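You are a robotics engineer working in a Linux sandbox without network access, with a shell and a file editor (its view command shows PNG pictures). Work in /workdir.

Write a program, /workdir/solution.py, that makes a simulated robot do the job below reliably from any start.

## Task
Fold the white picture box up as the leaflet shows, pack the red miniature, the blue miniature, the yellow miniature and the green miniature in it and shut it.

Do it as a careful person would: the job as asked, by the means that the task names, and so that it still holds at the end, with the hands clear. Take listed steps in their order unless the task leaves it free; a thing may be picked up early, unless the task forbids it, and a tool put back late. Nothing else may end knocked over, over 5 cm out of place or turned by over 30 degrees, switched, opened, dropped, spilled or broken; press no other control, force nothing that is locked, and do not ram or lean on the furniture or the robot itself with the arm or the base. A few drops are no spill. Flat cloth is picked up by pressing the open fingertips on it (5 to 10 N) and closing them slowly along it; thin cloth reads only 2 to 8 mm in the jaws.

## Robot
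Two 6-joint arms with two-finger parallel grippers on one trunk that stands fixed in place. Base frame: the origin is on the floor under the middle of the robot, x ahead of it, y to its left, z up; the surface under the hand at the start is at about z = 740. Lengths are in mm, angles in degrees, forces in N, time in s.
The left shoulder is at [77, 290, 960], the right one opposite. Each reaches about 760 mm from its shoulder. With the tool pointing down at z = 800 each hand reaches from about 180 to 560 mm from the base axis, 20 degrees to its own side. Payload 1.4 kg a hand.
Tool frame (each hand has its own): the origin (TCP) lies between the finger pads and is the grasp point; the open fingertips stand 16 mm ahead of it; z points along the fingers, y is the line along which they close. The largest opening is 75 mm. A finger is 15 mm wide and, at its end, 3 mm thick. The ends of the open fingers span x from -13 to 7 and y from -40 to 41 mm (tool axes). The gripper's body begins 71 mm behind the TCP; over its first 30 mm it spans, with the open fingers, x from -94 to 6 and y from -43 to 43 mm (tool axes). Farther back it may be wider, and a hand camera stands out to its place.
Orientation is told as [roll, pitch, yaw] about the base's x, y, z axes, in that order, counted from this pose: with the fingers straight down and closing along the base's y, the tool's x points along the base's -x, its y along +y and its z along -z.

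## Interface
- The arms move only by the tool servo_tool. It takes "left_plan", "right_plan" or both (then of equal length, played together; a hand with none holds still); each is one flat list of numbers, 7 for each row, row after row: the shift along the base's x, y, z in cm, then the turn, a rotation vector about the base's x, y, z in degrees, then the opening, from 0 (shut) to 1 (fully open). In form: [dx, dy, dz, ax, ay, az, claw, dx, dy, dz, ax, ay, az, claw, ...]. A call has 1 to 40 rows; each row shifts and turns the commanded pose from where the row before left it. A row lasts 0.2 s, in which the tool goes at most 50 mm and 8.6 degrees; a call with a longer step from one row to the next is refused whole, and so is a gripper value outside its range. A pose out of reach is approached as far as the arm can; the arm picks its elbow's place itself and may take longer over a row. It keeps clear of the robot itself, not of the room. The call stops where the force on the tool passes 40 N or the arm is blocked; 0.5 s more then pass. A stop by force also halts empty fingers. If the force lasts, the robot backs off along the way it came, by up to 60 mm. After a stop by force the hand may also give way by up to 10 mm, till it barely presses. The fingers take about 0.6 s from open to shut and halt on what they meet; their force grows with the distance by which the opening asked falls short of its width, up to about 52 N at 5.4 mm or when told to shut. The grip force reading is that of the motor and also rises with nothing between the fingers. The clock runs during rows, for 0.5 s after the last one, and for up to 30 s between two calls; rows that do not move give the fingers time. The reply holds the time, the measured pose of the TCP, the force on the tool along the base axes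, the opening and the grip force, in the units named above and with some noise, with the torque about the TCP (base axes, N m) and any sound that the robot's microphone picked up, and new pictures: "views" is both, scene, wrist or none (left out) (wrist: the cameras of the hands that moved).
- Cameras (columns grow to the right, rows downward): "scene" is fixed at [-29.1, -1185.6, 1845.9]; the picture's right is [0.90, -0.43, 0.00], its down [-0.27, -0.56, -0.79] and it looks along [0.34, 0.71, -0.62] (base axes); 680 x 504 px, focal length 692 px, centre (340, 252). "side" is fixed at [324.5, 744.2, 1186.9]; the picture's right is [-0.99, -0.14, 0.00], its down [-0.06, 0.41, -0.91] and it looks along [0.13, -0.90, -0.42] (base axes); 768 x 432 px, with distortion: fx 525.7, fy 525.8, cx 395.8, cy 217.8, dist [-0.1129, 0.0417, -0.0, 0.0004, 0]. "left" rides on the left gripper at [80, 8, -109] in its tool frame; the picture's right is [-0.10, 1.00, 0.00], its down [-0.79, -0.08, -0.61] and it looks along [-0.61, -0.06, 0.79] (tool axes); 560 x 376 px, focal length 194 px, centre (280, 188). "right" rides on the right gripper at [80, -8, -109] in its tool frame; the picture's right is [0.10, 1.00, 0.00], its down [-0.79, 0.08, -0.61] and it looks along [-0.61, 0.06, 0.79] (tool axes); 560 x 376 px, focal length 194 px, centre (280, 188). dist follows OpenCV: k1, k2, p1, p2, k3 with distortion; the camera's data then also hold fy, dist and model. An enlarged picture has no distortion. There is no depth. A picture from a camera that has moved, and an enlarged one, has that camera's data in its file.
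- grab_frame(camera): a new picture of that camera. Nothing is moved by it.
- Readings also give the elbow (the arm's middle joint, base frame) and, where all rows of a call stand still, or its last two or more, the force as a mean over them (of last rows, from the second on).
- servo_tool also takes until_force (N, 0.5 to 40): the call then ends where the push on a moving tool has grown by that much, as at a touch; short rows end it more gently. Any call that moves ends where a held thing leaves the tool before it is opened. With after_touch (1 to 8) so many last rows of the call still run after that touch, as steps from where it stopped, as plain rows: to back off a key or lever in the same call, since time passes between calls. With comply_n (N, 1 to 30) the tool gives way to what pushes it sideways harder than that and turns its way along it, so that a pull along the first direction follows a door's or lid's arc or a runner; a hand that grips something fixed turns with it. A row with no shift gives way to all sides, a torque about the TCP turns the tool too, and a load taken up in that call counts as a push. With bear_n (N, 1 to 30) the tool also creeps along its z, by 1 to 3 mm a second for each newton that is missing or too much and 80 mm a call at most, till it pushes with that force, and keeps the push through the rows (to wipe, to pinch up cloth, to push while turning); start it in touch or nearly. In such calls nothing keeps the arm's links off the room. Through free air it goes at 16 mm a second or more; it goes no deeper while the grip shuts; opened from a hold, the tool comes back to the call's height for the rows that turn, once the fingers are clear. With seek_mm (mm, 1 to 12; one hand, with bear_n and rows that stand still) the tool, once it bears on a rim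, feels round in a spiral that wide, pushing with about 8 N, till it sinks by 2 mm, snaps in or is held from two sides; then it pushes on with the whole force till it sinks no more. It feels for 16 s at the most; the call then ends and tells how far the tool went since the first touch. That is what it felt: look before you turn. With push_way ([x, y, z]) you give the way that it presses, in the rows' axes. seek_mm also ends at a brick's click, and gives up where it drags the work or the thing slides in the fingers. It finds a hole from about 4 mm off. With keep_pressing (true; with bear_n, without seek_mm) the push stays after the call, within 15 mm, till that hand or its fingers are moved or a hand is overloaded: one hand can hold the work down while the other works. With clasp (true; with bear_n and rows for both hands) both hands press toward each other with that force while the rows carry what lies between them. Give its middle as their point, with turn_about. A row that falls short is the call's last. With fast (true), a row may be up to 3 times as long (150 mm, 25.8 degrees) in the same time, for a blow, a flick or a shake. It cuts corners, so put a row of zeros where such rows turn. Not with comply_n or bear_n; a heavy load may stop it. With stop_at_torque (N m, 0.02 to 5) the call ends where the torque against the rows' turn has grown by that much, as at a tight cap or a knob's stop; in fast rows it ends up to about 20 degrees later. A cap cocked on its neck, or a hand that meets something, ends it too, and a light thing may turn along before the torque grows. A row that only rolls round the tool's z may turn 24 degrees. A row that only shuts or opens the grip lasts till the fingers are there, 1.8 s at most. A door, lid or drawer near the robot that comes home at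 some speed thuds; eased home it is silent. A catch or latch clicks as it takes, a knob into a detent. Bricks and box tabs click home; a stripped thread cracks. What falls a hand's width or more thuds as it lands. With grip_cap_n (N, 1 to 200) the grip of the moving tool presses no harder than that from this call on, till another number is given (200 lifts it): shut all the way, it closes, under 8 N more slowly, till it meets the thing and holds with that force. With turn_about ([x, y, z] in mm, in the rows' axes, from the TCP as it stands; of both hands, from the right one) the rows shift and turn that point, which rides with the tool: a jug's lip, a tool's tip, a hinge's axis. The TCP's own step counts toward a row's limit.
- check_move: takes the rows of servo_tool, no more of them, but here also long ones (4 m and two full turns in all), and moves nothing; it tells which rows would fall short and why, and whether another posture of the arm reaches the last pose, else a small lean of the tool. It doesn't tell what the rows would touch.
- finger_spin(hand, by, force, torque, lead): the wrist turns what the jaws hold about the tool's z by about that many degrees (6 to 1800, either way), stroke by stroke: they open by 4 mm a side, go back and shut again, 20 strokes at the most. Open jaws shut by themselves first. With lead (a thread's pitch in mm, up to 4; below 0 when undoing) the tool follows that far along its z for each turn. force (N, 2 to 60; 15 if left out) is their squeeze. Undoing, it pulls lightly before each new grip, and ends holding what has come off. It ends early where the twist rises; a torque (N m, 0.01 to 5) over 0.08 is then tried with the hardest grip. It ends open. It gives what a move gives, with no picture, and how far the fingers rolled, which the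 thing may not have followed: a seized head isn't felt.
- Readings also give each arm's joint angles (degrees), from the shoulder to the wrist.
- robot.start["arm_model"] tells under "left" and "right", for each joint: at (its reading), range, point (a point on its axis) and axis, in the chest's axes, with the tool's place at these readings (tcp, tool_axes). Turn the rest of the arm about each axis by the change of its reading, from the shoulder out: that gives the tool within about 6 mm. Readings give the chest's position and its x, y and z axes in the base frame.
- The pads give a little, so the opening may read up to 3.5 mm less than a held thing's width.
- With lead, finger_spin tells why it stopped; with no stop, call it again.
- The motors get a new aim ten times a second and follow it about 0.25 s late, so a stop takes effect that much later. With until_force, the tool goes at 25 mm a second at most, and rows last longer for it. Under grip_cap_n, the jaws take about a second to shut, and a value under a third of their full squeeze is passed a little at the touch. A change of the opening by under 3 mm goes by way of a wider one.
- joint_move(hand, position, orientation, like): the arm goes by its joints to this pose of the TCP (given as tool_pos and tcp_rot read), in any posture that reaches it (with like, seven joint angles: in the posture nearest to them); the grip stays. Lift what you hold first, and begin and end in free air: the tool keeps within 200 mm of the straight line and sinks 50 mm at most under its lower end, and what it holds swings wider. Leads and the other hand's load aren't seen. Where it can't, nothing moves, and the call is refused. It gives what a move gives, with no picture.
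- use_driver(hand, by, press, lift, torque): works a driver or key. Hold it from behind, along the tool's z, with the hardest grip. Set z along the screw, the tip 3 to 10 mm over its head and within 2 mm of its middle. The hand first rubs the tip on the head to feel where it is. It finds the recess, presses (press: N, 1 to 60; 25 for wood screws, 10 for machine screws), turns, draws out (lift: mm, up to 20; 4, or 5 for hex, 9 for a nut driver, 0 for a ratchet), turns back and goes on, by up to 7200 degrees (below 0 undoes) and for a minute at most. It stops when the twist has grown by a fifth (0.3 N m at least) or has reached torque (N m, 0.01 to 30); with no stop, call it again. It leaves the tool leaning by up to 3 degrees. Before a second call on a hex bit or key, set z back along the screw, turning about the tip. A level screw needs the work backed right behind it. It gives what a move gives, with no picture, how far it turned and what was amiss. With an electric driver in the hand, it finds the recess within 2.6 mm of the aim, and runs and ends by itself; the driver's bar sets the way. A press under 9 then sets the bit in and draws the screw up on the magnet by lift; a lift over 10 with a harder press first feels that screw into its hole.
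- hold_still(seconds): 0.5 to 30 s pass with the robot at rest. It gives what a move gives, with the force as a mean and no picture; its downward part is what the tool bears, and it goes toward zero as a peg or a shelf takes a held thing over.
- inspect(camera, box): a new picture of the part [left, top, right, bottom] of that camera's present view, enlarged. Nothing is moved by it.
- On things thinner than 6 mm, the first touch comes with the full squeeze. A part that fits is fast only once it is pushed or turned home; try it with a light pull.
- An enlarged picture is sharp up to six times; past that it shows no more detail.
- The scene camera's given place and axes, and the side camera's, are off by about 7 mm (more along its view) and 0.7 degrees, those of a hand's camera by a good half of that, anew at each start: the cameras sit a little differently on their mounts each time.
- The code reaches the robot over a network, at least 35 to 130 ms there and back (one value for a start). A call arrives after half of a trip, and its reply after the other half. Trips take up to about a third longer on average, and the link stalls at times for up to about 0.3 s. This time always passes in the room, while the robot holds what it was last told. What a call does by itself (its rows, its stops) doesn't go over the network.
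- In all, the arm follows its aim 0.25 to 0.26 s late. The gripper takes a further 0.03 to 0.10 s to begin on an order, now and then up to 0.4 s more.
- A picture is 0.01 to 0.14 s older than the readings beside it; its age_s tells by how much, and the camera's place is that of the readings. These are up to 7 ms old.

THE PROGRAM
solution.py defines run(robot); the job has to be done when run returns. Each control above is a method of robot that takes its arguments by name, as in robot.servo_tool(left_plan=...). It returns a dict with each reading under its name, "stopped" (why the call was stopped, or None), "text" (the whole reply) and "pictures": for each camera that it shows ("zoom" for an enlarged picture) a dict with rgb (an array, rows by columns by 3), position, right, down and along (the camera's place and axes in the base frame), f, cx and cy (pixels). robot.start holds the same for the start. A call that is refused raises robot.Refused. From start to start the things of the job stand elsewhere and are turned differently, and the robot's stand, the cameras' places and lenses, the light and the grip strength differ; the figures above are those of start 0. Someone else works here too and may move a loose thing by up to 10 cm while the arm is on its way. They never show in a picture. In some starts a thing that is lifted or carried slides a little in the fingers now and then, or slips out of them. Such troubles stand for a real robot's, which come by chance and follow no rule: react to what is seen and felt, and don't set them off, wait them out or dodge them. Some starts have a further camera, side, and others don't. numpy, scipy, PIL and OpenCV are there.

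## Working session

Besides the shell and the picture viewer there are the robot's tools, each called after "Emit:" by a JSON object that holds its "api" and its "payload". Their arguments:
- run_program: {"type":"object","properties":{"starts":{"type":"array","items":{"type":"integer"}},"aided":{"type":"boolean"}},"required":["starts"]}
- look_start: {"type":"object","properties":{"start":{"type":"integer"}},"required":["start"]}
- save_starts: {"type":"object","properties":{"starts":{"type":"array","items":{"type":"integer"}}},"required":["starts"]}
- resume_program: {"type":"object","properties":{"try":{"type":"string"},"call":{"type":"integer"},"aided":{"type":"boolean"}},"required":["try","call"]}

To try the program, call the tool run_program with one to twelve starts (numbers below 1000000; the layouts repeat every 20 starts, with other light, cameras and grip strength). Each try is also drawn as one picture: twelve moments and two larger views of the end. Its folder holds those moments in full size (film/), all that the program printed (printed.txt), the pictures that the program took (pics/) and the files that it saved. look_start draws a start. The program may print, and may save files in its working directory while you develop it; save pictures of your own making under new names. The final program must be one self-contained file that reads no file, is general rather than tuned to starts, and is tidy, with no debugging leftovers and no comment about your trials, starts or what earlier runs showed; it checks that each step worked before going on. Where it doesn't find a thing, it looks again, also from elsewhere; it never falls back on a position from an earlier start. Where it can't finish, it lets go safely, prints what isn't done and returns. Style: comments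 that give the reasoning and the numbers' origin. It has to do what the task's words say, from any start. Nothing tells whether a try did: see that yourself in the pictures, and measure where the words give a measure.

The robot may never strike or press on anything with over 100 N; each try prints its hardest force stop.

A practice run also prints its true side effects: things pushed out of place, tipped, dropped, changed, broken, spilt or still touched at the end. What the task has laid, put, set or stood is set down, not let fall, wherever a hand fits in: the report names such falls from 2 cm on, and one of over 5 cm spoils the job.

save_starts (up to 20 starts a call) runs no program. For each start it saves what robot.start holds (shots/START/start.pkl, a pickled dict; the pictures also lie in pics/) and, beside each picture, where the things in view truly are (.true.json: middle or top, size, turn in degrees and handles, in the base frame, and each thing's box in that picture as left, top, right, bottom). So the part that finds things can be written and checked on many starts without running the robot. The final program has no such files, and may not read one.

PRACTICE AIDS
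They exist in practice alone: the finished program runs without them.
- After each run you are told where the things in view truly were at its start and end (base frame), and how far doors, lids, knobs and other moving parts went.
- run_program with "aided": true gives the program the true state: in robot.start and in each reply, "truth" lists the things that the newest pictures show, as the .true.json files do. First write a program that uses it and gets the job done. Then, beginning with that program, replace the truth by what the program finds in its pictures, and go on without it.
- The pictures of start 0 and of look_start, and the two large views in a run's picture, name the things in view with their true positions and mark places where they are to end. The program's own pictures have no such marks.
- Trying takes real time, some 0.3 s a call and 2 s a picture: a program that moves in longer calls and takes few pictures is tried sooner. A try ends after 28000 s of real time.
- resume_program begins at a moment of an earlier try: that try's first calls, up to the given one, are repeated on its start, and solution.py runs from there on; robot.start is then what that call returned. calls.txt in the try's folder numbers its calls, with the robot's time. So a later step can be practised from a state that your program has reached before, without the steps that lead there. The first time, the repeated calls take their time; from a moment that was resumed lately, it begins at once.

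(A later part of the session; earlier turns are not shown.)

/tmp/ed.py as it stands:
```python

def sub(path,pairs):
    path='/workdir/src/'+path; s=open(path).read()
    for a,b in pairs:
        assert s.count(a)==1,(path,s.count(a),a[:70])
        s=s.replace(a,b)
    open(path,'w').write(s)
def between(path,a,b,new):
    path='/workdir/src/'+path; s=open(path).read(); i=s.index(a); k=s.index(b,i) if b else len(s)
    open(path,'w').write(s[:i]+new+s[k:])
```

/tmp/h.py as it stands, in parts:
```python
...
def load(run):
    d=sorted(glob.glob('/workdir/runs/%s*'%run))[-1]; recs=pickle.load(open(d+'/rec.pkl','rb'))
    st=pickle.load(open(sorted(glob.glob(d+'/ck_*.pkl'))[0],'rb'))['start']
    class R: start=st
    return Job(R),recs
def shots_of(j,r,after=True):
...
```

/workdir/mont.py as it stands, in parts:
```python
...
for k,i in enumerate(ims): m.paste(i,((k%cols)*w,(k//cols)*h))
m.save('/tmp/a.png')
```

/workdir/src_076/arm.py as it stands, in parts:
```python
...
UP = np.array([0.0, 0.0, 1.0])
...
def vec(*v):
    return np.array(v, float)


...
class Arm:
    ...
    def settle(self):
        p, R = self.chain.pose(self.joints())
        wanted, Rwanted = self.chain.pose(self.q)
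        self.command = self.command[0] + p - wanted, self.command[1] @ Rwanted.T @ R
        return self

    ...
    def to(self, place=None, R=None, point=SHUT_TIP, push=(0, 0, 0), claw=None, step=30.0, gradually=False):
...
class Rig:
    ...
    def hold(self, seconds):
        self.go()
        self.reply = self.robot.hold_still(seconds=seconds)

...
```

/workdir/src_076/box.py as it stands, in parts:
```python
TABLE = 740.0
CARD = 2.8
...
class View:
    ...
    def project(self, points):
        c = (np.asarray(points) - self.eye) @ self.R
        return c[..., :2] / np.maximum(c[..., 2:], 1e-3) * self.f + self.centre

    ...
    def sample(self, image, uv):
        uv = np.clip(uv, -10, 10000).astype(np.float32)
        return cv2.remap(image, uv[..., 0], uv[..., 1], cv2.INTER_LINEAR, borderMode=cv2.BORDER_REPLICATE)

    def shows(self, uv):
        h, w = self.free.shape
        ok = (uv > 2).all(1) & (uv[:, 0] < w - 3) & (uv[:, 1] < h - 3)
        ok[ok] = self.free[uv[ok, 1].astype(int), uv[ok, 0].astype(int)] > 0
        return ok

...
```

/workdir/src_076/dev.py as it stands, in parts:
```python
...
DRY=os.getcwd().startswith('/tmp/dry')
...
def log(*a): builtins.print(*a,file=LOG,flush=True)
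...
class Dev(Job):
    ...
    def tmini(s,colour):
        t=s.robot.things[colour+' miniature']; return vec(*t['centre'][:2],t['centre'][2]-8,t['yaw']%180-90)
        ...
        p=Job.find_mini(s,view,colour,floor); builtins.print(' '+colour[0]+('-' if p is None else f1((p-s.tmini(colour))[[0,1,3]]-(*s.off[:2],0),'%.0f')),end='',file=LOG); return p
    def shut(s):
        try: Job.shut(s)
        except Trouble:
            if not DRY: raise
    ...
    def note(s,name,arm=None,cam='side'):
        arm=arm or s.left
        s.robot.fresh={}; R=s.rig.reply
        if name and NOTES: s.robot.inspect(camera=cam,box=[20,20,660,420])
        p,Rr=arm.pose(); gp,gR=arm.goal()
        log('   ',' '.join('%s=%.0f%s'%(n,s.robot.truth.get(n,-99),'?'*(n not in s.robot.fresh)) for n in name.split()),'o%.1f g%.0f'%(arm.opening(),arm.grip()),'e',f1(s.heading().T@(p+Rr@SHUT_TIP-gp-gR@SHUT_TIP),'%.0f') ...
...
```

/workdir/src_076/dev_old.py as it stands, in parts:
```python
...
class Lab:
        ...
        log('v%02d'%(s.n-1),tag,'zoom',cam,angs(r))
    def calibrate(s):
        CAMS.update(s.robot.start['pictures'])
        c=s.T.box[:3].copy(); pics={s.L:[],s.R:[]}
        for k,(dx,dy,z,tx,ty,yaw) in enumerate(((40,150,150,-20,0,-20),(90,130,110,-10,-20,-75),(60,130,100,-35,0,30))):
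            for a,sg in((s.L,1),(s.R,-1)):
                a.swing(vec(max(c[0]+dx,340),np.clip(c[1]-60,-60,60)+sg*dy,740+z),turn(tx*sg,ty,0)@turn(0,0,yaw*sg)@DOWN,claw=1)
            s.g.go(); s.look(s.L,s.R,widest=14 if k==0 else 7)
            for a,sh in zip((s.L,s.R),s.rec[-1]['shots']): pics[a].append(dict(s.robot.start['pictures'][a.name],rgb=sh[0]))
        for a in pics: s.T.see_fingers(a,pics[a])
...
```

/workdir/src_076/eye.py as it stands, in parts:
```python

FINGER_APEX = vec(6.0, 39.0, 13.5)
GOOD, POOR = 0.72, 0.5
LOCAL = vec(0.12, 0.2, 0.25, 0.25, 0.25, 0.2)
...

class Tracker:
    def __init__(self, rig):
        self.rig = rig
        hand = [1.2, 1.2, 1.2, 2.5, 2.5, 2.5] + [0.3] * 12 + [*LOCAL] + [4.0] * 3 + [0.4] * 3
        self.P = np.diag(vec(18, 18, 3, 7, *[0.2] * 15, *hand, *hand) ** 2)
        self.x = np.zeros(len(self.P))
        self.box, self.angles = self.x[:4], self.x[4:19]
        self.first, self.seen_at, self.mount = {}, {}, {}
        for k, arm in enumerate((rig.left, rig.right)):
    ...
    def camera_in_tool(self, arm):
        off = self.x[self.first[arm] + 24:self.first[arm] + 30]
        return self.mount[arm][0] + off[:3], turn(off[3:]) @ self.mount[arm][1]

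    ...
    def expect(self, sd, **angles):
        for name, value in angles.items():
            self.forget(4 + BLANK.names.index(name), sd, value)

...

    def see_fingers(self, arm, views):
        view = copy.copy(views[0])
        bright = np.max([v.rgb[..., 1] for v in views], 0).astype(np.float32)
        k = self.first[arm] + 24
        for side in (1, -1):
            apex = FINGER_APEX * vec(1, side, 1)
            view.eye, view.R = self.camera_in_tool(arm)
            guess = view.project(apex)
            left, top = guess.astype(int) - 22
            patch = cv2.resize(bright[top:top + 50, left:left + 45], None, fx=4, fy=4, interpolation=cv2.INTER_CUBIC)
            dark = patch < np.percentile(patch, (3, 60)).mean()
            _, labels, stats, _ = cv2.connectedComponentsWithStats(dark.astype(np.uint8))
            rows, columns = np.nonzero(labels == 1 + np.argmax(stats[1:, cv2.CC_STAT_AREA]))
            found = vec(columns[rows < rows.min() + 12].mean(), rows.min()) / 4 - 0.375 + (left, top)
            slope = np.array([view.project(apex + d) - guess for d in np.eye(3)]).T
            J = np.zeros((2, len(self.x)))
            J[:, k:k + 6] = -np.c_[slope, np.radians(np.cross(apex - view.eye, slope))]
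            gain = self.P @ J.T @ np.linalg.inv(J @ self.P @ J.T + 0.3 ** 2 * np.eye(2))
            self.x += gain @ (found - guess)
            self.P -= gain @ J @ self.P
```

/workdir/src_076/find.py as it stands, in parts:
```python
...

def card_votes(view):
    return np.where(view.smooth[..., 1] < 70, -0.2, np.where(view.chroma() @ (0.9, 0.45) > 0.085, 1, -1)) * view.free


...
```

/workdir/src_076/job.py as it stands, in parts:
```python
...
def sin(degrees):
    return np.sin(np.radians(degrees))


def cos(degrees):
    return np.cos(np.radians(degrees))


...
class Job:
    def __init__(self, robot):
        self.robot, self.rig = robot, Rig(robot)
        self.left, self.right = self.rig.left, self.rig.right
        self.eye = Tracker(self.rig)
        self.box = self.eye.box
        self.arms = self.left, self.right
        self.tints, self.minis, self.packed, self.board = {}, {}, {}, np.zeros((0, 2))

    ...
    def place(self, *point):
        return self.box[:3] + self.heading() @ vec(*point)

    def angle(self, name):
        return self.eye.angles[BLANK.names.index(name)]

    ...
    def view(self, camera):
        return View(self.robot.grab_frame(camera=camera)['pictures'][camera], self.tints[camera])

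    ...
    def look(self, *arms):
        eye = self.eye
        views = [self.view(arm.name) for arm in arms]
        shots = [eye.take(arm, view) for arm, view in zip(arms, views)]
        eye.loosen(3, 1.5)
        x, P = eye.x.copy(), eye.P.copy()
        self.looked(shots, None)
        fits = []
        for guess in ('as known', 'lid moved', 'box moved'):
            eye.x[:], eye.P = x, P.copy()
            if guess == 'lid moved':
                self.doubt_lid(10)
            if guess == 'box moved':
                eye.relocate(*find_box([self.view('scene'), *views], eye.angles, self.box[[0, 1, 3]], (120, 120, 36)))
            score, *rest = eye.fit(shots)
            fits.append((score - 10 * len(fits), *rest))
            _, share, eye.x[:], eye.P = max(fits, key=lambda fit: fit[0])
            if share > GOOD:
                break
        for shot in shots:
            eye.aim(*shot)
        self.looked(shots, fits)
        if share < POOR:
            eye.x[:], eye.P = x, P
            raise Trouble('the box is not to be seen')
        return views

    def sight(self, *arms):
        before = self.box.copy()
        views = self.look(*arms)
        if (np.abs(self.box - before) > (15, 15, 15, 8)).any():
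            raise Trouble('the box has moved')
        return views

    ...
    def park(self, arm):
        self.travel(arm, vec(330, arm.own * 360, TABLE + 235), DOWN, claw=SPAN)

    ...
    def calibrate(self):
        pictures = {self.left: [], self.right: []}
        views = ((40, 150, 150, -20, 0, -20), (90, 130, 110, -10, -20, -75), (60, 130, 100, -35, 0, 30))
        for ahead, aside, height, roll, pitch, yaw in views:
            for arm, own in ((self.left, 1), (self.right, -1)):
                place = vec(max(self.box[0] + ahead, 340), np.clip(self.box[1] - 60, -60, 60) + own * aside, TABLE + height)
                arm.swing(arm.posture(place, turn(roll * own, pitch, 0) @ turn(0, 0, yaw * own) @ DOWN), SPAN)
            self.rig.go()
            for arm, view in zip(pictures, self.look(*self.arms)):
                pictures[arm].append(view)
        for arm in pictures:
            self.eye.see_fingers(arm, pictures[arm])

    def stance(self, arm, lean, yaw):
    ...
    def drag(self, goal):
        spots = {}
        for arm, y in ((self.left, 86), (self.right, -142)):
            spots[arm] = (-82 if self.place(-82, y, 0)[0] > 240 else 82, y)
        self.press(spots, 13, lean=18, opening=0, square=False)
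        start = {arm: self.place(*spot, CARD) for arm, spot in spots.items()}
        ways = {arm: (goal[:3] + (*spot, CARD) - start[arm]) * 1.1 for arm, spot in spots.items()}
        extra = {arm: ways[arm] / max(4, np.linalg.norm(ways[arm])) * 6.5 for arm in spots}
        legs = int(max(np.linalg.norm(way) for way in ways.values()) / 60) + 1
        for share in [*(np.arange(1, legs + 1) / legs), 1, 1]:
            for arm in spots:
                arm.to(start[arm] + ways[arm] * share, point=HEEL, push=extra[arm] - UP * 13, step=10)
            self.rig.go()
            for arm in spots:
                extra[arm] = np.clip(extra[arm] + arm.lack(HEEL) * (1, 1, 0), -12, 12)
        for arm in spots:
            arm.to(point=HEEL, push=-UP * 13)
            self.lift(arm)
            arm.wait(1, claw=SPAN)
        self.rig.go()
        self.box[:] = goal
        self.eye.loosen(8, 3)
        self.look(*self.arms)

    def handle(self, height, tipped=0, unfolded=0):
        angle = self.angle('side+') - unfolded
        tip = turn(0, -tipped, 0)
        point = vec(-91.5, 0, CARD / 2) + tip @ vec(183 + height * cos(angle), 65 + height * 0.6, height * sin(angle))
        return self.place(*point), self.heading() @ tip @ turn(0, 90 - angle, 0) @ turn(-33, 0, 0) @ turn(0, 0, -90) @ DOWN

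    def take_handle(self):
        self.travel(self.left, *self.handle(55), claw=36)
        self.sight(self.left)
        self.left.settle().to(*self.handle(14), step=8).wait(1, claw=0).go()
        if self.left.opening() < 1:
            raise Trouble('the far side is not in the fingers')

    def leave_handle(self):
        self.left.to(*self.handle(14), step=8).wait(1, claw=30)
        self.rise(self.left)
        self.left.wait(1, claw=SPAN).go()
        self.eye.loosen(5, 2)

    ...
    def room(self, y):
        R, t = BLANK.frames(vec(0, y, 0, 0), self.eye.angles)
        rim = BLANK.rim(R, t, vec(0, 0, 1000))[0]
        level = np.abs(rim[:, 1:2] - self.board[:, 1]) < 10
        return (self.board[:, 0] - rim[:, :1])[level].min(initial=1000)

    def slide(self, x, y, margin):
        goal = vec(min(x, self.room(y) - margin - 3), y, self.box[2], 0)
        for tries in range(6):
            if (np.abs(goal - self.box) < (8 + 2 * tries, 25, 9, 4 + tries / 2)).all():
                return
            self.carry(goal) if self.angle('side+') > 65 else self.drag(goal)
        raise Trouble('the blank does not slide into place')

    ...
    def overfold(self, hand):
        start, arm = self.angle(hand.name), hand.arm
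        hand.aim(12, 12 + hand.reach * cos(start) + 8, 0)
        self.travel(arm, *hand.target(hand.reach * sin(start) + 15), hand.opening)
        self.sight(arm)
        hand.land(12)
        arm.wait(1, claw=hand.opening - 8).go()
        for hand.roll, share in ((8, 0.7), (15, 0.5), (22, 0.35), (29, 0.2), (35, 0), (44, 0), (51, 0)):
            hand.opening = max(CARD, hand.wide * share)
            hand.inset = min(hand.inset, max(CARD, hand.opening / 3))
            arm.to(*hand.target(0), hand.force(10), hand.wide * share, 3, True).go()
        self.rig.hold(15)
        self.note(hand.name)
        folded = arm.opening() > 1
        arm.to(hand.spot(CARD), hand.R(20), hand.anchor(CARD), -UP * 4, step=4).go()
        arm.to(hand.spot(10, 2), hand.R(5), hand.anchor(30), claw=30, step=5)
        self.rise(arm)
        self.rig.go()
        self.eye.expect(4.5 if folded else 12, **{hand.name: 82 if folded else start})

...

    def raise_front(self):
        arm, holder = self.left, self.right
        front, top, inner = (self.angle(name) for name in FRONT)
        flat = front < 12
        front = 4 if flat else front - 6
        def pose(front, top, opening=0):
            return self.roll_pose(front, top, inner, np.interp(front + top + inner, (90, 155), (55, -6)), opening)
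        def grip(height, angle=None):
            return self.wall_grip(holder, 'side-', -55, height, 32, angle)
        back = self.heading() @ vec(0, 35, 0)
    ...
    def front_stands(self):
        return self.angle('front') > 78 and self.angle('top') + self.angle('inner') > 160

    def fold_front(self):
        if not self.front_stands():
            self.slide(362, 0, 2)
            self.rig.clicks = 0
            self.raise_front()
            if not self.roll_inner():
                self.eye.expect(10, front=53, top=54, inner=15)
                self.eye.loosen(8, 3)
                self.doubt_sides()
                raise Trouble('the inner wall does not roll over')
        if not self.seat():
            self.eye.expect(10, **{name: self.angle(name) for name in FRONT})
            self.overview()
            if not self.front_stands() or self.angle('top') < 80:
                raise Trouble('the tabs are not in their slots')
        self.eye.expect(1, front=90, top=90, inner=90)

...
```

```bash
cd /workdir && cat > /tmp/lev.py <<'E'
import re,glob,sys
rows=[]
for d in sorted(sum([glob.glob('/workdir/runs/%s_start*'%r) for r in sys.argv[1:]],[])):
    L=open(d+'/log.txt').read(); L=L[L.index('== fold_far_side'):]; L=L.split('== fold_near_side')[0]
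    parts=re.split(r'(?= F\([-0-9 ]+\) F\()',L)[1:]; ang=0
    for p in parts:
        F=re.findall(r' F\(([-0-9 ]+)\)',p)[:2]
        head=p.split('\n')[0]; tr=re.findall(r'([lr])(\d+)/g(\d+)',head)
        seq=[]; 
        for a,o,g in tr:
            if not seq or seq[-1][0]!=a: seq.append([a,[]])
            seq[-1][1].append((int(o),int(g)))
        m=re.search(r'side\+=(\d+) o',head); at10=int(m[1]) if m else None
        v=re.search(r'v\d+ #\d+ l [^\n]*',p); s=re.search(r'side\+=(-?\d+)',v[0]) if v else None
        new=int(s[1]) if s else ang
        def c(x): return '%s%s>%d/g%d'%(x[0],next((o for o,g in x[1] if g>=7),'-'),x[1][-1][0],x[1][-1][1])
        rows.append((ang>=7,-(at10 or 0),'%s a%d F%s/%s %s @10=%s -> %d %s'%(d[-2:],ang,F[0].split()[-1],F[1].split()[-1],' '.join(map(c,seq)),at10,new,'STOP'*('>>' in head))))
        ang=new
for r in sorted(rows): print(r[2])
E
python3 /tmp/lev.py 075 076
```

```text
44 a0 F23/24 r52>46/g12 l37>37/g16 r40>39/g14 @10=20 -> 12 
51 a0 F20/25 r51>48/g15 l38>38/g14 r37>37/g17 @10=20 -> 26 
45 a0 F23/23 r46>44/g12 l38>37/g15 r37>37/g17 @10=19 -> 31 
46 a0 F22/24 r47>47/g9 l39>38/g14 r39>39/g15 @10=19 -> 30 
49 a0 F30/22 r52>52/g12 l40>39/g16 r39>39/g13 @10=19 -> 29 
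53 a0 F24/26 r44>44/g11 l39>39/g14 r41>40/g14 @10=19 -> 15 
55 a0 F23/24 r46>46/g9 l40>39/g14 r39>39/g16 @10=19 -> 30 
58 a0 F23/23 r48>47/g11 l36>36/g15 r39>38/g16 @10=19 -> 30 
40 a0 F24/23 r46>45/g10 l40>40/g13 r36>36/g15 @10=18 -> 30 
41 a0 F24/24 r41>41/g10 l39>38/g14 r37>37/g17 @10=18 -> 30 
42 a0 F24/24 r44>43/g10 l37>37/g14 r37>37/g13 @10=18 -> 29 
47 a0 F24/23 r47>46/g10 l40>39/g15 r37>37/g15 @10=18 -> 11 
50 a0 F25/23 r46>44/g10 l36>36/g15 r40>40/g14 @10=18 -> 9 
54 a0 F23/24 r47>46/g11 l37>37/g15 r37>37/g15 @10=18 -> 30 
57 a0 F24/22 r46>45/g9 l39>38/g13 r35>35/g15 @10=18 -> 14 
62 a0 F24/22 r40>40/g8 l40>40/g13 r40>40/g14 @10=18 -> 10 
63 a0 F24/28 r43>42/g9 l38>38/g13 r35>35/g15 @10=18 -> 29 
48 a0 F24/23 r41>40/g10 l37>37/g15 r40>39/g15 @10=17 -> 8 
52 a6 F22/20 r43>40/g8 l36>36/g14 r38>35/g22 @10=17 -> 19 
59 a0 F23/23 r46>45/g11 l36>36/g14 r35>35/g17 @10=17 -> 28 
60 a0 F24/24 r46>44/g11 l35>35/g15 r39>38/g15 @10=17 -> 14 
43 a0 F22/28 r40>40/g10 l36>36/g16 r37>37/g20 @10=16 -> 27 
61 a0 F26/28 r->39/g4 l41>41/g16 r40>38/g14 @10=16 -> 26 
52 a0 F23/18 r44>41/g8 l40>37/g21 r39>35/g15 @10=14 -> 6 
52 a0 F23/19 r43>42/g10 l38>38/g13 r35>35/g22 @10=14 -> 0 
52 a0 F24/17 r43>42/g9 l39>38/g15 r35>35/g14 @10=14 -> 0 
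52 a0 F24/18 r44>42/g5 l40>40/g16 r35>35/g21 @10=14 -> 0 
52 a0 F23/18 r40>39/g9 l37>37/g13 r35>35/g15 @10=13 -> 0 
63 a0 F25/28 r51>49/g9 l36>36/g15 r37>37/g15 @10=11 -> 0 
52 a0 F23/18 r48>46/g9 l39>37/g13 r39>33/g20 @10=9 -> 0 
40 a0 F24/24 r41>41/g9 l32>28/g2 @10=None -> 0 
41 a0 F25/24 r40>40/g8 l36>29/g2 @10=None -> 0 
42 a0 F24/22 r44>43/g9 l36>26/g0 @10=None -> 0 
44 a0 F22/23 r52>49/g9 l34>26/g1 @10=None -> 0 
45 a0 F23/23 r47>46/g10 l35>26/g1 @10=None -> 0 
46 a0 F22/24 r48>46/g10 l36>35/g15 r40>38/g15 @10=None -> 0 
49 a0 F19/28 r47>46/g12 l->23/g1 @10=None -> 0 
49 a0 F20/28 r46>45/g10 l->21/g1 @10=None -> 0 
49 a0 F24/26 r47>45/g11 l->22/g3 @10=None -> 0 
49 a0 F25/24 r->32/g0 @10=None -> 0 
49 a0 F26/23 r->31/g2 @10=None -> 0 
49 a0 F26/23 r->34/g0 @10=None -> 0 
49 a0 F28/25 r->30/g1 @10=None -> 0 
49 a0 F28/26 r35>35/g14 l41>29/g0 @10=None -> 0 
49 a0 F3/2  @10=None -> 0 
50 a0 F25/23 r45>43/g10 l35>35/g13 r38>38/g15 @10=None -> 0 
51 a0 F23/24 r50>50/g9 l37>36/g14 r38>38/g16 @10=None -> 0 
52 a0 F23/16 r44>40/g8 @10=None -> 0 
52 a0 F23/17 r42>42/g9 l32>25/g2 @10=None -> 0 
52 a0 F23/17 r43>42/g9 l38>36/g14 r->37/g0 @10=None -> 0 STOP
52 a0 F23/17 r43>43/g7 l36>26/g0 @10=None -> 0 
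52 a0 F23/19 r44>38/g4 l37>25/g0 @10=None -> 0 
52 a0 F23/19 r45>44/g10 l33>24/g0 @10=None -> 0 
52 a0 F24/17 r46>39/g3 @10=None -> 0 
52 a0 F24/18 r42>42/g9 l33>24/g1 @10=None -> 0 
52 a0 F24/18 r43>41/g10 l39>39/g13 r35>35/g16 @10=None -> 0 STOP
52 a0 F24/18 r47>46/g9 l37>36/g13 r36>33/g54 @10=None -> 0 STOP
52 a0 F24/20 r45>43/g9 l39>37/g16 r37>35/g16 @10=None -> 0 STOP
53 a0 F25/23 r44>42/g11 l38>38/g12 @10=None -> 0 STOP
53 a0 F25/24 r42>41/g10 l36>28/g1 @10=None -> 0 
57 a0 F24/23 r44>44/g9 l36>35/g13 r37>37/g15 @10=None -> 0 
62 a0 F24/22 r43>42/g10 l37>27/g0 @10=None -> 0 
62 a0 F26/23 r44>44/g9 l37>26/g0 @10=None -> 0 
63 a0 F1/2  @10=None -> 0 
63 a0 F25/27 r50>50/g10 @10=None -> 0 STOP
53 a15 F24/24 l41>36/g23 r37>36/g26 @10=27 -> 37 
57 a14 F23/22 l39>37/g15 r40>37/g14 @10=27 -> 37 
44 a12 F23/24 r47>47/g9 l34>34/g16 r35>35/g16 @10=23 -> 34 
49 a29 F24/25 l42>42/g25 r26>26/g14 @10=23 -> 28 
62 a10 F24/23 l38>37/g19 r39>37/g20 @10=22 -> 34 
50 a9 F25/22 l40>39/g13 r39>39/g13 @10=21 -> 32 
48 a8 F23/22 l39>38/g14 r37>37/g16 @10=19 -> 31 
47 a11 F24/22 l35>34/g14 r39>37/g19 @10=18 -> 30 
49 a29 F24/24 l41>41/g21 r->23/g0 @10=18 -> 29 
62 a10 F24/22 l35>35/g13 r38>37/g18 @10=15 -> 10 
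60 a14 F24/23 l35>35/g15 r36>36/g15 @10=13 -> 14 
44 a12 F22/24 l36>36/g13 r35>33/g13 @10=None -> 12 
53 a15 F24/24 l36>33/g13 r34>33/g13 @10=None -> 15 
```

```bash
cd /workdir && cat > /tmp/of.py <<'E'
import pickle,sys,glob,numpy as np
np.set_printoptions(precision=1,suppress=True,linewidth=200)
rec=pickle.load(open(glob.glob('/workdir/runs/076_start%s/rec.pkl'%sys.argv[1])[0],'rb'))
for r in rec[:int(sys.argv[2])]:
    x=r['x']; print(r['n'],'true',r['box'][[0,1,3]],'off',x[:4]-r['box'][:4],'L',x[19:25],x[43:46],'R',x[49:55],x[73:76])
E
python3 /tmp/of.py 63 12; grep -n -E "ROUTE|other arm" runs/07[56]_start*/log.txt | cut -c1-220 | head -20
```

```text
0 true [338. -65.  25.] off [ 5.  -1.5 -1.   1.1] L [-0.4  0.1 -0.1  1.3  0.7  2. ] [-1.  -0.3 -0.8] R [ 0.3 -0.6 -0.  -2.3 -0.9 -2.9] [1.9 0.  0.6]
2 true [338. -65.  25.] off [ 5.9  3.  -1.1  1.3] L [-1.2  0.2 -0.3  1.8  0.6  1.3] [ 1.3 -0.2  0.3] R [ 0.8 -0.6  0.5 -2.9 -0.9 -2.6] [-0.1  2.  -0.9]
4 true [338. -65.  25.] off [ 5.7  3.5 -1.2  1.2] L [-1.3  0.1 -0.2  1.7  0.6  1.3] [ 1.6 -0.4 -0.2] R [ 0.7 -0.5  0.4 -3.  -1.  -2.8] [-1.4  2.7 -0.9]
6 true [338. -65.  25.] off [ 7.3  7.3 -3.   1.4] L [-2.2 -0.1  1.3  0.5  0.2  0.5] [ 2.9 -0.8 -4.4] R [ 2.1 -3.6  1.9 -1.4 -1.1 -5.5] [-12.7   2.   16.1]
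8 true [338. -65.  25.] off [ 2.2 24.7 -5.3  1.5] L [-3.  -0.6  2.7 -0.2 -0.1 -0.6] [ 3.  -1.2 -4.7] R [ 2.9 -3.8  3.  -2.8 -0.9 -4.3] [-12.4   2.2  15.5]
10 true [338. -65.  25.] off [ 7.5 13.9 -8.1  1.4] L [-3.1 -0.1  2.6 -0.6 -0.1 -0.7] [ 3.3 -1.3 -4.9] R [ 3.  -2.9  2.6 -3.4 -1.3 -4.3] [-12.    2.9  14.8]
12 true [338. -65.  25.] off [ 2.8 26.9 -7.6  1.4] L [-3.3 -0.3  3.  -0.6 -0.1 -1. ] [ 3.3 -1.3 -5. ] R [ 3.3 -3.   2.7 -3.6 -1.2 -3.9] [-11.9   2.9  14.5]
14 true [346.  -3.  -4.] off [  2.5  24.4 -10.    1.6] L [-3.5 -0.3  3.1 -0.8 -0.1 -0.8] [ 3.3 -1.1 -5. ] R [ 3.3 -2.5  2.  -3.5 -1.2 -4.1] [-11.8   2.9  14.3]
16 true [346.  -3.  -4.] off [-2.6 26.7 -8.   2.1] L [-3.6 -0.6  3.3 -0.7 -0.1 -0.7] [ 3.3 -1.2 -4.9] R [ 3.4 -2.8  2.1 -3.1 -1.2 -4.1] [-11.8   3.   14.2]
18 true [345. -15.  -1.] off [ 2.  22.9 -9.1  1.4] L [-3.2 -0.5  3.  -0.6 -0.1 -0.6] [ 3.4 -1.2 -4.9] R [ 3.1 -2.9  2.3 -3.2 -1.3 -4.2] [-11.7   3.1  13.9]
20 true [345. -15.  -1.] off [  4.9  24.3 -10.9   1.7] L [-3.2  0.2  2.4 -0.7 -0.  -0.3] [ 3.6 -1.1 -4.8] R [ 2.6 -1.5  1.7 -3.1 -1.6 -5.1] [-11.2   3.8  13.6]
22 true [344. -16.  -2.] off [ 6.2 23.3 -9.8  2.6] L [-3.2  0.2  2.4 -0.7 -0.  -0.3] [ 3.6 -1.1 -4.8] R [ 2.6 -1.5  1.6 -3.1 -1.6 -5.1] [-11.2   3.8  13.6]
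runs/075_start43/log.txt:56:  >> 244 left hand OOR: row 1 (row 1: the arm would meet the other arm; short by 6.0 mm and 3.0 degrees)
runs/075_start43/log.txt:57:  >> 245 left hand OOR: row 1 (row 1: the arm would meet the other arm; short by 8.0 mm and 1.0 degrees)
runs/075_start43/log.txt:58:  >> 246 left hand OOR: row 1 (row 1: the arm would meet the other arm; short by 8.0 mm and 1.0 degrees)
runs/075_start43/log.txt:59:  >> 247 left hand OOR: row 1 (row 1: the arm would meet the other arm; short by 7.0 mm and 1.0 degrees)
runs/075_start43/log.txt:85:  >> 343 left hand OOR: row 4 (row 4: the arm would meet the other arm; short by 6.0 mm and 3.0 degrees)
runs/075_start45/log.txt:53:  >> 223 left hand OOR: row 4 (row 4: the arm would meet the other arm; short by 4.0 mm and 2.0 degrees)
runs/075_start46/log.txt:65:  >> 304 left hand OOR: row 4 (row 4: the arm would meet the other arm; short by 7.0 mm and 3.0 degrees)
runs/075_start46/log.txt:70:  >> 324 right hand OOR: row 3 (row 3: the arm would meet the other arm; short by 6.0 mm and 3.0 degrees)
runs/075_start46/log.txt:71:  >> 325 row 7 (left hand): the arm was blocked (arm near the other arm)
runs/075_start51/log.txt:51:  >> 217 left hand OOR: row 3 (row 3: the arm would meet the other arm; short by 7.0 mm and 2.0 degrees)
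runs/075_start51/log.txt:70:  >> 274 left hand OOR: row 4 (row 4: the arm would meet the other arm; short by 8.0 mm and 2.0 degrees)
runs/075_start51/log.txt:74:  >> 288 left hand OOR: row 4 (row 4: the arm would meet the other arm; short by 3.0 mm and 1.0 degrees)
runs/075_start51/log.txt:77:  >> 302 left hand OOR: row 3 (row 3: the arm would meet the other arm; short by 3.0 mm and 1.0 degrees)
runs/076_start63/log.txt:17:  >> 51 row 12 (left hand): the force on the tool passed its limit at 40 N (the readings are from after the stop) (hand on the other arm)
```

```bash
cd /workdir && cat > /tmp/fing.py <<'E'
exec(open('/tmp/h.py').read())
rows=[];
for d in sorted(glob.glob('/workdir/runs/07[456]_start*')):
    try: j,recs=load(d.split('/')[-1])
    except Exception as e: continue
    S=[shots_of(j,r) for r in recs[:3]]; row=[]; txt=d[-2:]
    for k,arm in enumerate((j.left,j.right)):
        views=[s[k][0] for s in S]; view=copy.copy(views[0]); bright=np.max([v.rgb[...,1] for v in views],0).astype(np.float32)
        for side in (1,-1):
            apex=FINGER_APEX*vec(1,side,1); view.eye,view.R=j.eye.camera_in_tool(arm); guess=view.project(apex)
            left,top=guess.astype(int)-22
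            patch=cv2.resize(bright[top:top+50,left:left+45],None,fx=4,fy=4,interpolation=cv2.INTER_CUBIC)
            dark=patch<np.percentile(patch,(3,60)).mean()
            _,labels,stats,_=cv2.connectedComponentsWithStats(dark.astype(np.uint8))
            r,c=np.nonzero(labels==1+np.argmax(stats[1:,cv2.CC_STAT_AREA]))
            found=vec(c[r<r.min()+12].mean(),r.min())/4-0.375+(left,top); txt+=' (%.0f %.0f)'%tuple(found-guess)
            im=np.dstack([np.clip(patch,0,255)]*3).astype(np.uint8); cv2.circle(im,tuple(((found-(left,top))*4).astype(int).tolist()),5,(0,0,255),-1); row.append(cv2.resize(im,None,fx=.4,fy=.4))
    im=np.hstack(row); cv2.putText(im,d[-2:],(2,14),0,.5,(0,255,255),1); rows.append(im); print(txt,end=' | ')
while len(rows)%4: rows.append(rows[0]*0)
cv2.imwrite('/tmp/a.png',np.vstack([np.hstack(rows[i:i+4]) for i in range(0,len(rows),4)]))
E
python3 /tmp/fing.py
```

```text
21 (1 -0) (-3 0) (0 2) (-1 2) | 22 (1 -0) (1 0) (3 -2) (1 -2) | 23 (1 -1) (-3 0) (3 1) (1 2) | 40 (-1 1) (3 0) (1 -2) (-1 -2) | 41 (-1 -1) (2 -1) (3 2) (-2 2) | 42 (1 -0) (-1 0) (7 1) (2 -0) | 43 (1 0) (0 1) (12 -8) (-3 2) | 44 (-0 -1) (0 -1) (1 -1) (2 -2) | 45 (3 1) (-0 2) (2 -0) (-0 0) | 46 (-3 -2) (1 -1) (2 1) (-1 1) | 47 (-2 -1) (2 -1) (1 -2) (3 -1) | 48 (3 -2) (-1 -1) (-0 -1) (-0 -1) | 49 (11 -17) (-3 -3) (1 0) (0 -0) | 50 (-3 -1) (5 -2) (4 -0) (-2 -1) | 51 (2 -3) (0 -2) (3 1) (-4 -0) | 52 (0 0) (1 0) (4 -2) (21 -6) | 53 (-0 2) (-2 2) (-0 -2) (-1 -2) | 54 (-1 -3) (1 -2) (2 1) (0 2) | 55 (-1 -2) (-1 -1) (1 -2) (-3 -1) | 56 (4 -8) (-2 0) (-20 -4) (-0 -0) | 57 (1 0) (1 0) (-1 -2) (1 -2) | 58 (2 -2) (-1 -2) (-2 0) (0 1) | 59 (-0 -0) (1 -1) (4 -1) (-1 -1) | 60 (-1 0) (1 0) (0 -1) (-0 -1) | 61 (2 -0) (-2 0) (16 -8) (2 0) | 62 (-1 0) (1 -0) (1 -1) (1 -1) | 63 (-2 -2) (1 -2) (16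 -6) (-1 0) | 
```

View /tmp/a.png

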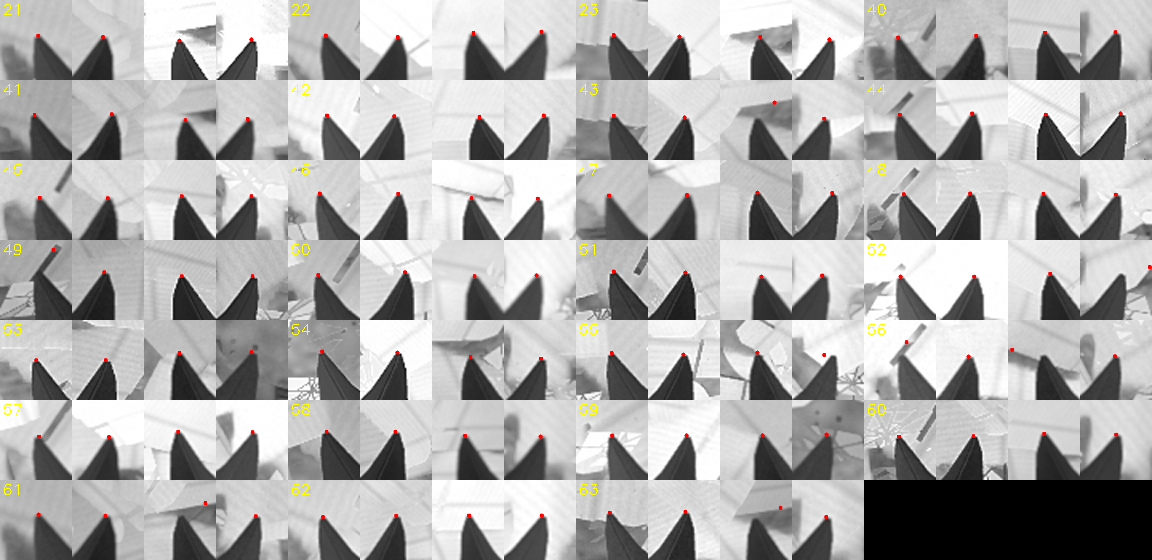

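```bash
cd /workdir; cat > /tmp/fing2.py <<'E'
exec(open('/tmp/h.py').read())
data=[]
for d in sorted(glob.glob('/workdir/runs/07[456]_start*')):
    try: j,recs=load(d.split('/')[-1])
    except Exception as e: continue
    S=[shots_of(j,r) for r in recs[:3]]
    for k,arm in enumerate((j.left,j.right)):
        data.append((d[-2:],arm.name,[s[k][0].rgb for s in S],S[0][k][0].f,S[0][k][0].centre,j.eye.camera_in_tool(arm)))
pickle.dump(data,open('/tmp/fing.pkl','wb'))
E
python3 /tmp/fing2.py; cat > /tmp/fing3.py <<'E'
exec(open('/tmp/h.py').read())
data=pickle.load(open('/tmp/fing.pkl','rb'))
def mk(rgb,f,c,cam):
    v=View(dict(rgb=rgb,position=[0,0,0],right=[1,0,0],down=[0,1,0],along=[0,0,1],f=f,cx=c[0]+.5,cy=c[1]+.5)); v.eye,v.R=cam; return v
def old(views,side):
    view=views[0]; bright=np.max([v.rgb[...,1] for v in views],0).astype(np.float32)
    guess=view.project(vec(6,39*side,13.5)); left,top=guess.astype(int)-22
    patch=cv2.resize(bright[top:top+50,left:left+45],None,fx=4,fy=4,interpolation=cv2.INTER_CUBIC)
    dark=patch<np.percentile(patch,(3,60)).mean()
    _,labels,stats,_=cv2.connectedComponentsWithStats(dark.astype(np.uint8))
    r,c=np.nonzero(labels==1+np.argmax(stats[1:,cv2.CC_STAT_AREA]))
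    return vec(c[r<r.min()+12].mean(),r.min())/4-0.375+(left,top)-guess,guess,bright
if __name__=='__main__':
  out=[]
  for name in('left','right'):
    for side in(1,-1):
        P=[]
        for n,a,rgbs,f,c,cam in data:
            if a!=name: continue
            views=[mk(r,f,c,cam) for r in rgbs]; off,guess,bright=old(views,side)
            if np.abs(off).max()>4.5: continue
            g=np.stack(np.meshgrid(np.arange(-20,20,.125),np.arange(-8,32,.125)),-1)*f/194
            P.append(views[0].sample(bright,g+guess+off)); v=views[0]; ff=f; gg=guess
        im=np.dstack([np.mean(P,0)]*3).astype(np.uint8)
        pts=vec((-18,37.5,0),(-6,37.5,15),(6,37.5,14),(6,40.5,13),(6,46.5,-15))*(1,side,1)
        uv=((v.project(pts)-gg)*194/ff+(20,8))*8
        cv2.polylines(im,[uv.astype(np.int32)],False,(0,0,255),1); out.append(im)
  cv2.imwrite('/tmp/a.png',np.hstack(out))
E
python3 /tmp/fing3.py
```

```text
(no output)
```

View /tmp/a.png

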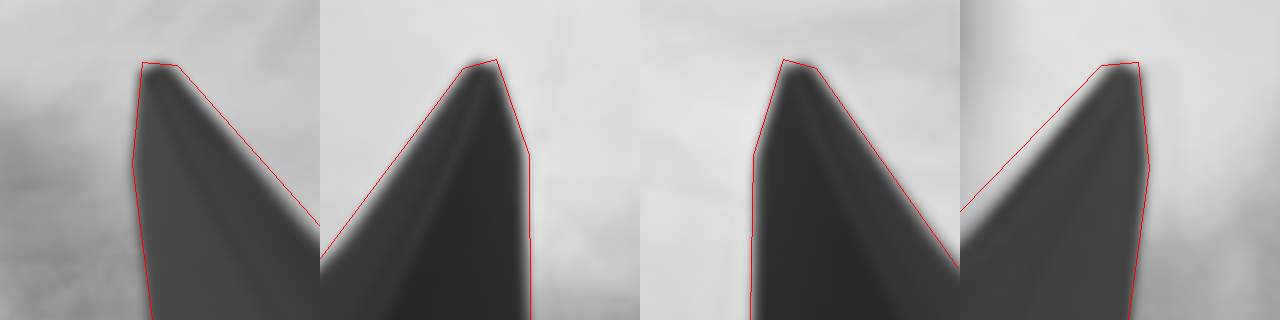

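```bash
cd /workdir && python3 - <<'E'
exec(open('/tmp/ed.py').read())
sub('eye.py',[("FINGER_APEX = vec(6.0, 39.0, 13.5)\n","FINGER_OUTLINE = vec((-18, 37.5, 0), (-6, 37.5, 15), (6, 37.5, 14), (6, 40, 13), (6, 42, -2))\n")])
between('eye.py',"    def see_fingers(self, arm, views):","            slope = np.array([view.project(apex + d)",'''    def see_fingers(self, arm, views):
        view = copy.copy(views[0])
        k = self.first[arm] + 24
        for side in (1, -1):
            outline = FINGER_OUTLINE * vec(1, side, 1)
            view.eye, view.R = self.camera_in_tool(arm)
            apex, guess = outline[2], view.project(outline[2])
            miss = dark_shift(views, view.project(outline)[::side])
''')
sub('eye.py',[("self.x += gain @ (found - guess)","self.x += gain @ miss"),
("class Tracker:",'''def dark_shift(views, outline):
    spots, outs = [], []
    for a, b in zip(outline, outline[1:]):
        n = int(np.linalg.norm(b - a)) + 1
        spots += [a + (b - a) * (i + 0.5) / n for i in range(n)]
        outs += [vec((b - a)[1], (a - b)[0]) / np.linalg.norm(b - a)] * n
    shifts = np.stack(np.meshgrid(*[np.arange(-12, 12.1, 0.2)] * 2), -1).reshape(-1, 2)
    score = 0
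    for view in views:
        outside, inside = (view.sample(view.smooth[..., 1], shifts[:, None] + spots + way * np.array(outs))
                           for way in (1, -1))
        score += np.sqrt(np.maximum(outside - inside, 0)).sum(1)
    return shifts[np.argmax(score)]


class Tracker:''')])
E
cat > /tmp/fing4.py <<'E'
exec(open('/tmp/fing3.py').read().split("if __name__")[0])
import collections; D=collections.defaultdict(list)
for n,a,rgbs,f,c,cam in data:
    views=[mk(r,f,c,cam) for r in rgbs]; res=[]
    for side in(1,-1):
        off,guess,_=old(views,side); new=dark_shift(views,views[0].project(FINGER_OUTLINE*(1,side,1))[::side]); res.append(new)
        if np.abs(new-off).max()>1.6: print(n,a,side,'old',off,'new',new)
        else: D[a,side].append(new-off)
for k,v in D.items(): print(k,len(v),np.mean(v,0).round(2).tolist(),np.std(v,0).round(2).tolist())
E
python3 /tmp/fing4.py
```

```text
43 right 1 old [11.7 -8.4] new [1.4 1.4]
49 left 1 old [ 11.3 -16.7] new [ 2. -4.]
52 right -1 old [21.4 -5.9] new [ 2.8 -2. ]
55 right -1 old [-2.5 -0.5] new [ 2.4 -0.6]
56 left 1 old [ 4.2 -8.4] new [ 1.6 -0.4]
56 right 1 old [-20.3  -4.2] new [ 0.2 -0.8]
61 right 1 old [16.  -7.9] new [ 1.4 -0. ]
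63 right 1 old [15.6 -5.6] new [0.2 0.8]
('left', 1) 25 [-0.01, -0.08] [0.24, 0.25]
('left', -1) 27 [-0.58, 0.03] [0.19, 0.22]
('right', 1) 23 [0.55, 0.11] [0.22, 0.32]
('right', -1) 25 [-0.0, -0.04] [0.12, 0.22]
```

```bash
cd /workdir && cat > /tmp/edge.py <<'E'
exec(open('/tmp/h.py').read())
ims=[]
for n in (60,56,44,46,55,52,61,45,54,59,53,58):
    d=sorted(glob.glob('/workdir/runs/07[56]_start%d'%n))[-1]
    j,recs=load(d.split('/')[-1]); row=[]
    xs=np.arange(360,100,-4.); ys=np.arange(400,-400,-4.); X,Y=np.meshgrid(xs,ys,indexing='ij'); P=np.stack([X,Y,X*0+740],-1)
    for r in recs[:3]:
        for v,a,q in shots_of(j,r):
            uv=v.project(P); im=v.sample(v.rgb,uv).copy(); im[~v.shows(uv.reshape(-1,2)).reshape(X.shape)]=(90,0,90); row.append(im)
    im=np.hstack(row); cv2.putText(im,str(n),(2,14),0,.5,(255,255,0),1); im[-1]=255; ims.append(im)
cv2.imwrite('/tmp/a.png',np.vstack(ims)[...,::-1])
E
python3 /tmp/edge.py
```

```text
(no output)
```

View /tmp/a.png

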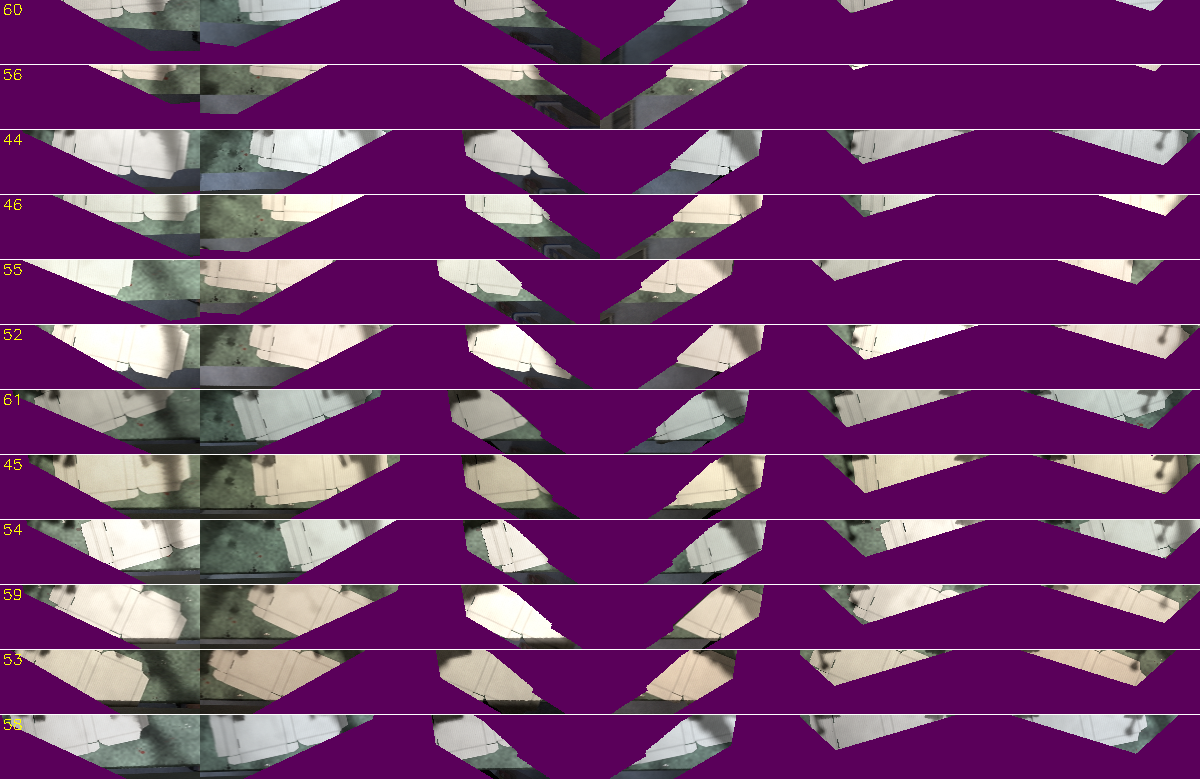

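```bash
cd /workdir && python3 - <<'E'
exec(open('/tmp/ed.py').read())
sub('find.py',[("def card_votes(view):",'''def table_edge(views):
    xs = np.arange(130, 330, 5)
    ground = np.array([(x, y, TABLE) for x in xs for y in range(-450, 450, 5)], float)
    green = np.zeros(len(ground))
    for view in views:
        uv = view.project(ground)
        seen = view.shows(uv)
        columns, rows = uv[seen].astype(int).T
        chroma, level = view.chroma()[rows, columns], view.smooth[rows, columns, 1]
        bare = (chroma < 0.08).all(1) & (level > 55)
        green[seen] += np.where(bare, 1, np.where(level < 130, -1, 0))
    return xs[np.argmin(np.cumsum(green.reshape(len(xs), -1).sum(1)))]


def card_votes(view):''')])
E
cat > /tmp/edge.py <<'E'
exec(open('/tmp/h.py').read())
out=[]
for d in sorted(glob.glob('/workdir/runs/07[456]_start*'),key=lambda d:int(d[-2:])%20):
    j,recs=load(d.split('/')[-1]); V=[]
    for r in recs[:3]:
        for v,a,q in shots_of(j,r): v.tint=r['tints'][a.name]; V.append(v)
    out.append('%d(%d):%d'%(int(d[-2:])%20,int(d[-2:]),table_edge(V)))
print(' '.join(out))
E
python3 /tmp/edge.py
```

```text
0(40):255 0(60):255 1(21):155 1(41):160 1(61):165 2(22):140 2(62):145 2(42):135 3(63):160 3(23):150 3(43):155 4(44):195 5(45):145 6(46):190 7(47):165 8(48):155 9(49):150 10(50):155 11(51):185 12(52):190 13(53):165 14(54):155 15(55):190 16(56):240 17(57):190 18(58):145 19(59):150
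```

```bash
cd /workdir && python3 - <<'E'
exec(open('/tmp/ed.py').read())
sub('job.py',[
("""        for arm in pictures:
            self.eye.see_fingers(arm, pictures[arm])
""","""        self.outset = max(0, table_edge(sum(pictures.values(), [])) - 222)
        for arm in pictures:
            self.eye.see_fingers(arm, pictures[arm])
"""),
("self.place(-82, y, 0)[0] > 240 else","self.place(-82, y, 0)[0] > 240 + self.outset else"),
("goal = vec(min(x, self.room(y) - margin - 3)","goal = vec(min(x + self.outset, self.room(y) - margin - 3)"),
("(44, 0), (51, 0))","(45, 0), (55, 0))"),
("{hand.name: 82 if folded else start}","{hand.name: 83 if folded else start}"),
("""        point = vec(-91.5, 0, CARD / 2) + tip @ vec(183 + height * cos(angle), 65 + height * 0.6, height * sin(angle))
""","""        y = (65 if self.angle('ear+') < 45 else 20) + height * 0.6
        point = vec(-91.5, 0, CARD / 2) + tip @ vec(183 + height * cos(angle), y, height * sin(angle))
"""),
("""    def raise_front(self):
""","""    def straighten(self):
        self.park(self.right)
        self.take_handle()
        self.left.to(*self.handle(14, unfolded=self.angle('side+') - 96), push=-UP * 10, step=3)
        self.rig.hold(12)
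        self.note('side+')
        self.eye.expect(3, **{'side+': 84})
        self.leave_handle()

    def raise_front(self):
"""),
("""            self.rig.clicks = 0
            self.raise_front()
""","""            self.straighten()
            self.rig.clicks = 0
            self.raise_front()
"""),
("""        for guess in ('as known', 'lid moved', 'box moved'):
            eye.x[:], eye.P = x, P.copy()
""","""        for guess in ('as known', 'front sprung', 'lid moved', 'box moved'):
            eye.x[:], eye.P = x, P.copy()
            if guess == 'front sprung':
                if self.angle('top') < 20 or self.rig.clicks >= 2:
                    continue
                eye.expect(10, front=53, top=40, inner=0.7 * self.angle('inner'))
"""),
("""            self.sight(arm)
            arm.settle().to(self.place(x, 91, 44), step=4)""","""            self.sight(arm)
            if not self.front_stands():
                break
            arm.settle().to(self.place(x, 91, 44), step=4)"""),
("self.tints, self.minis, self.packed, self.board = {}, {}, {}, np.zeros((0, 2))","self.tints, self.minis, self.packed, self.board, self.outset = {}, {}, {}, np.zeros((0, 2)), 0"),
])
sub('dev.py',[("""    def shut(s):
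""","""    def calibrate(s):
        Job.calibrate(s)
        if DRY: s.outset=float(np.clip(s.tmini('blue')[0]-594,0,33))
        log('outset',s.outset)
    def shut(s):
""")])
E
./mk 0 >/dev/null; ./dryall 0 16 4 14
```

```text
0: TROUBLE #96 Unreachable('left joints [ 32.  86.  39.  89.  49. -67.]') ['fold_near_side', 'crease', 'overfold', 'to']
0: TROUBLE #97 Unreachable('left joints [ 32.  80.  46.  90.  47. -64.]') ['let_go', 'to', 'add']
0: TROUBLE #98 Unreachable('left joints [ 32.  80.  46.  90.  47. -64.]') ['let_go', 'to', 'add']
0: CRASH RuntimeError('enough')
0:   at run if not s.attempt(getattr(s,step)): log('GAVE UP'); break
0:   at attempt self.troubled(trouble)
0:   at troubled if s.bad>MAXBAD: raise RuntimeError('enough')
0:  | 16: TROUBLE #97 Unreachable('left joints [ 32.  87.  38.  90.  49. -67.]') ['fold_near_side', 'crease', 'overfold', 'to']
16: TROUBLE #98 Unreachable('left joints [ 32.  81.  45.  90.  47. -64.]') ['let_go', 'to', 'add']
16: TROUBLE #99 Unreachable('left joints [ 32.  81.  45.  90.  47. -64.]') ['let_go', 'to', 'add']
16: CRASH RuntimeError('enough')
16:   at run if not s.attempt(getattr(s,step)): log('GAVE UP'); break
16:   at attempt self.troubled(trouble)
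16:   at troubled if s.bad>MAXBAD: raise RuntimeError('enough')
16:  | 4: WARN ('armcard', 'left', ('fold_near_side', 'crease', 'overfold')) 0
4: r 15 (573 -113) r 30 (585 -31) l 27 (596 50) l 21 (607 131)  | 14: WARN ('stand', 'left', ('fold_far_side', 'crease', 'overfold')) 153
14: WARN ('armcard', 'left', ('fold_near_side', 'crease', 'overfold')) 1
14: WARN ('stand', 'left', ('fold_ears', 'tuck', 'sweep')) 150
14: WARN ('stand', 'right', ('fold_ears', 'tuck', 'sweep')) 150
14: l 15 (560 106) l 18 (545 25) r 12 (531 -56) r 6 (516 -136)  | 
```

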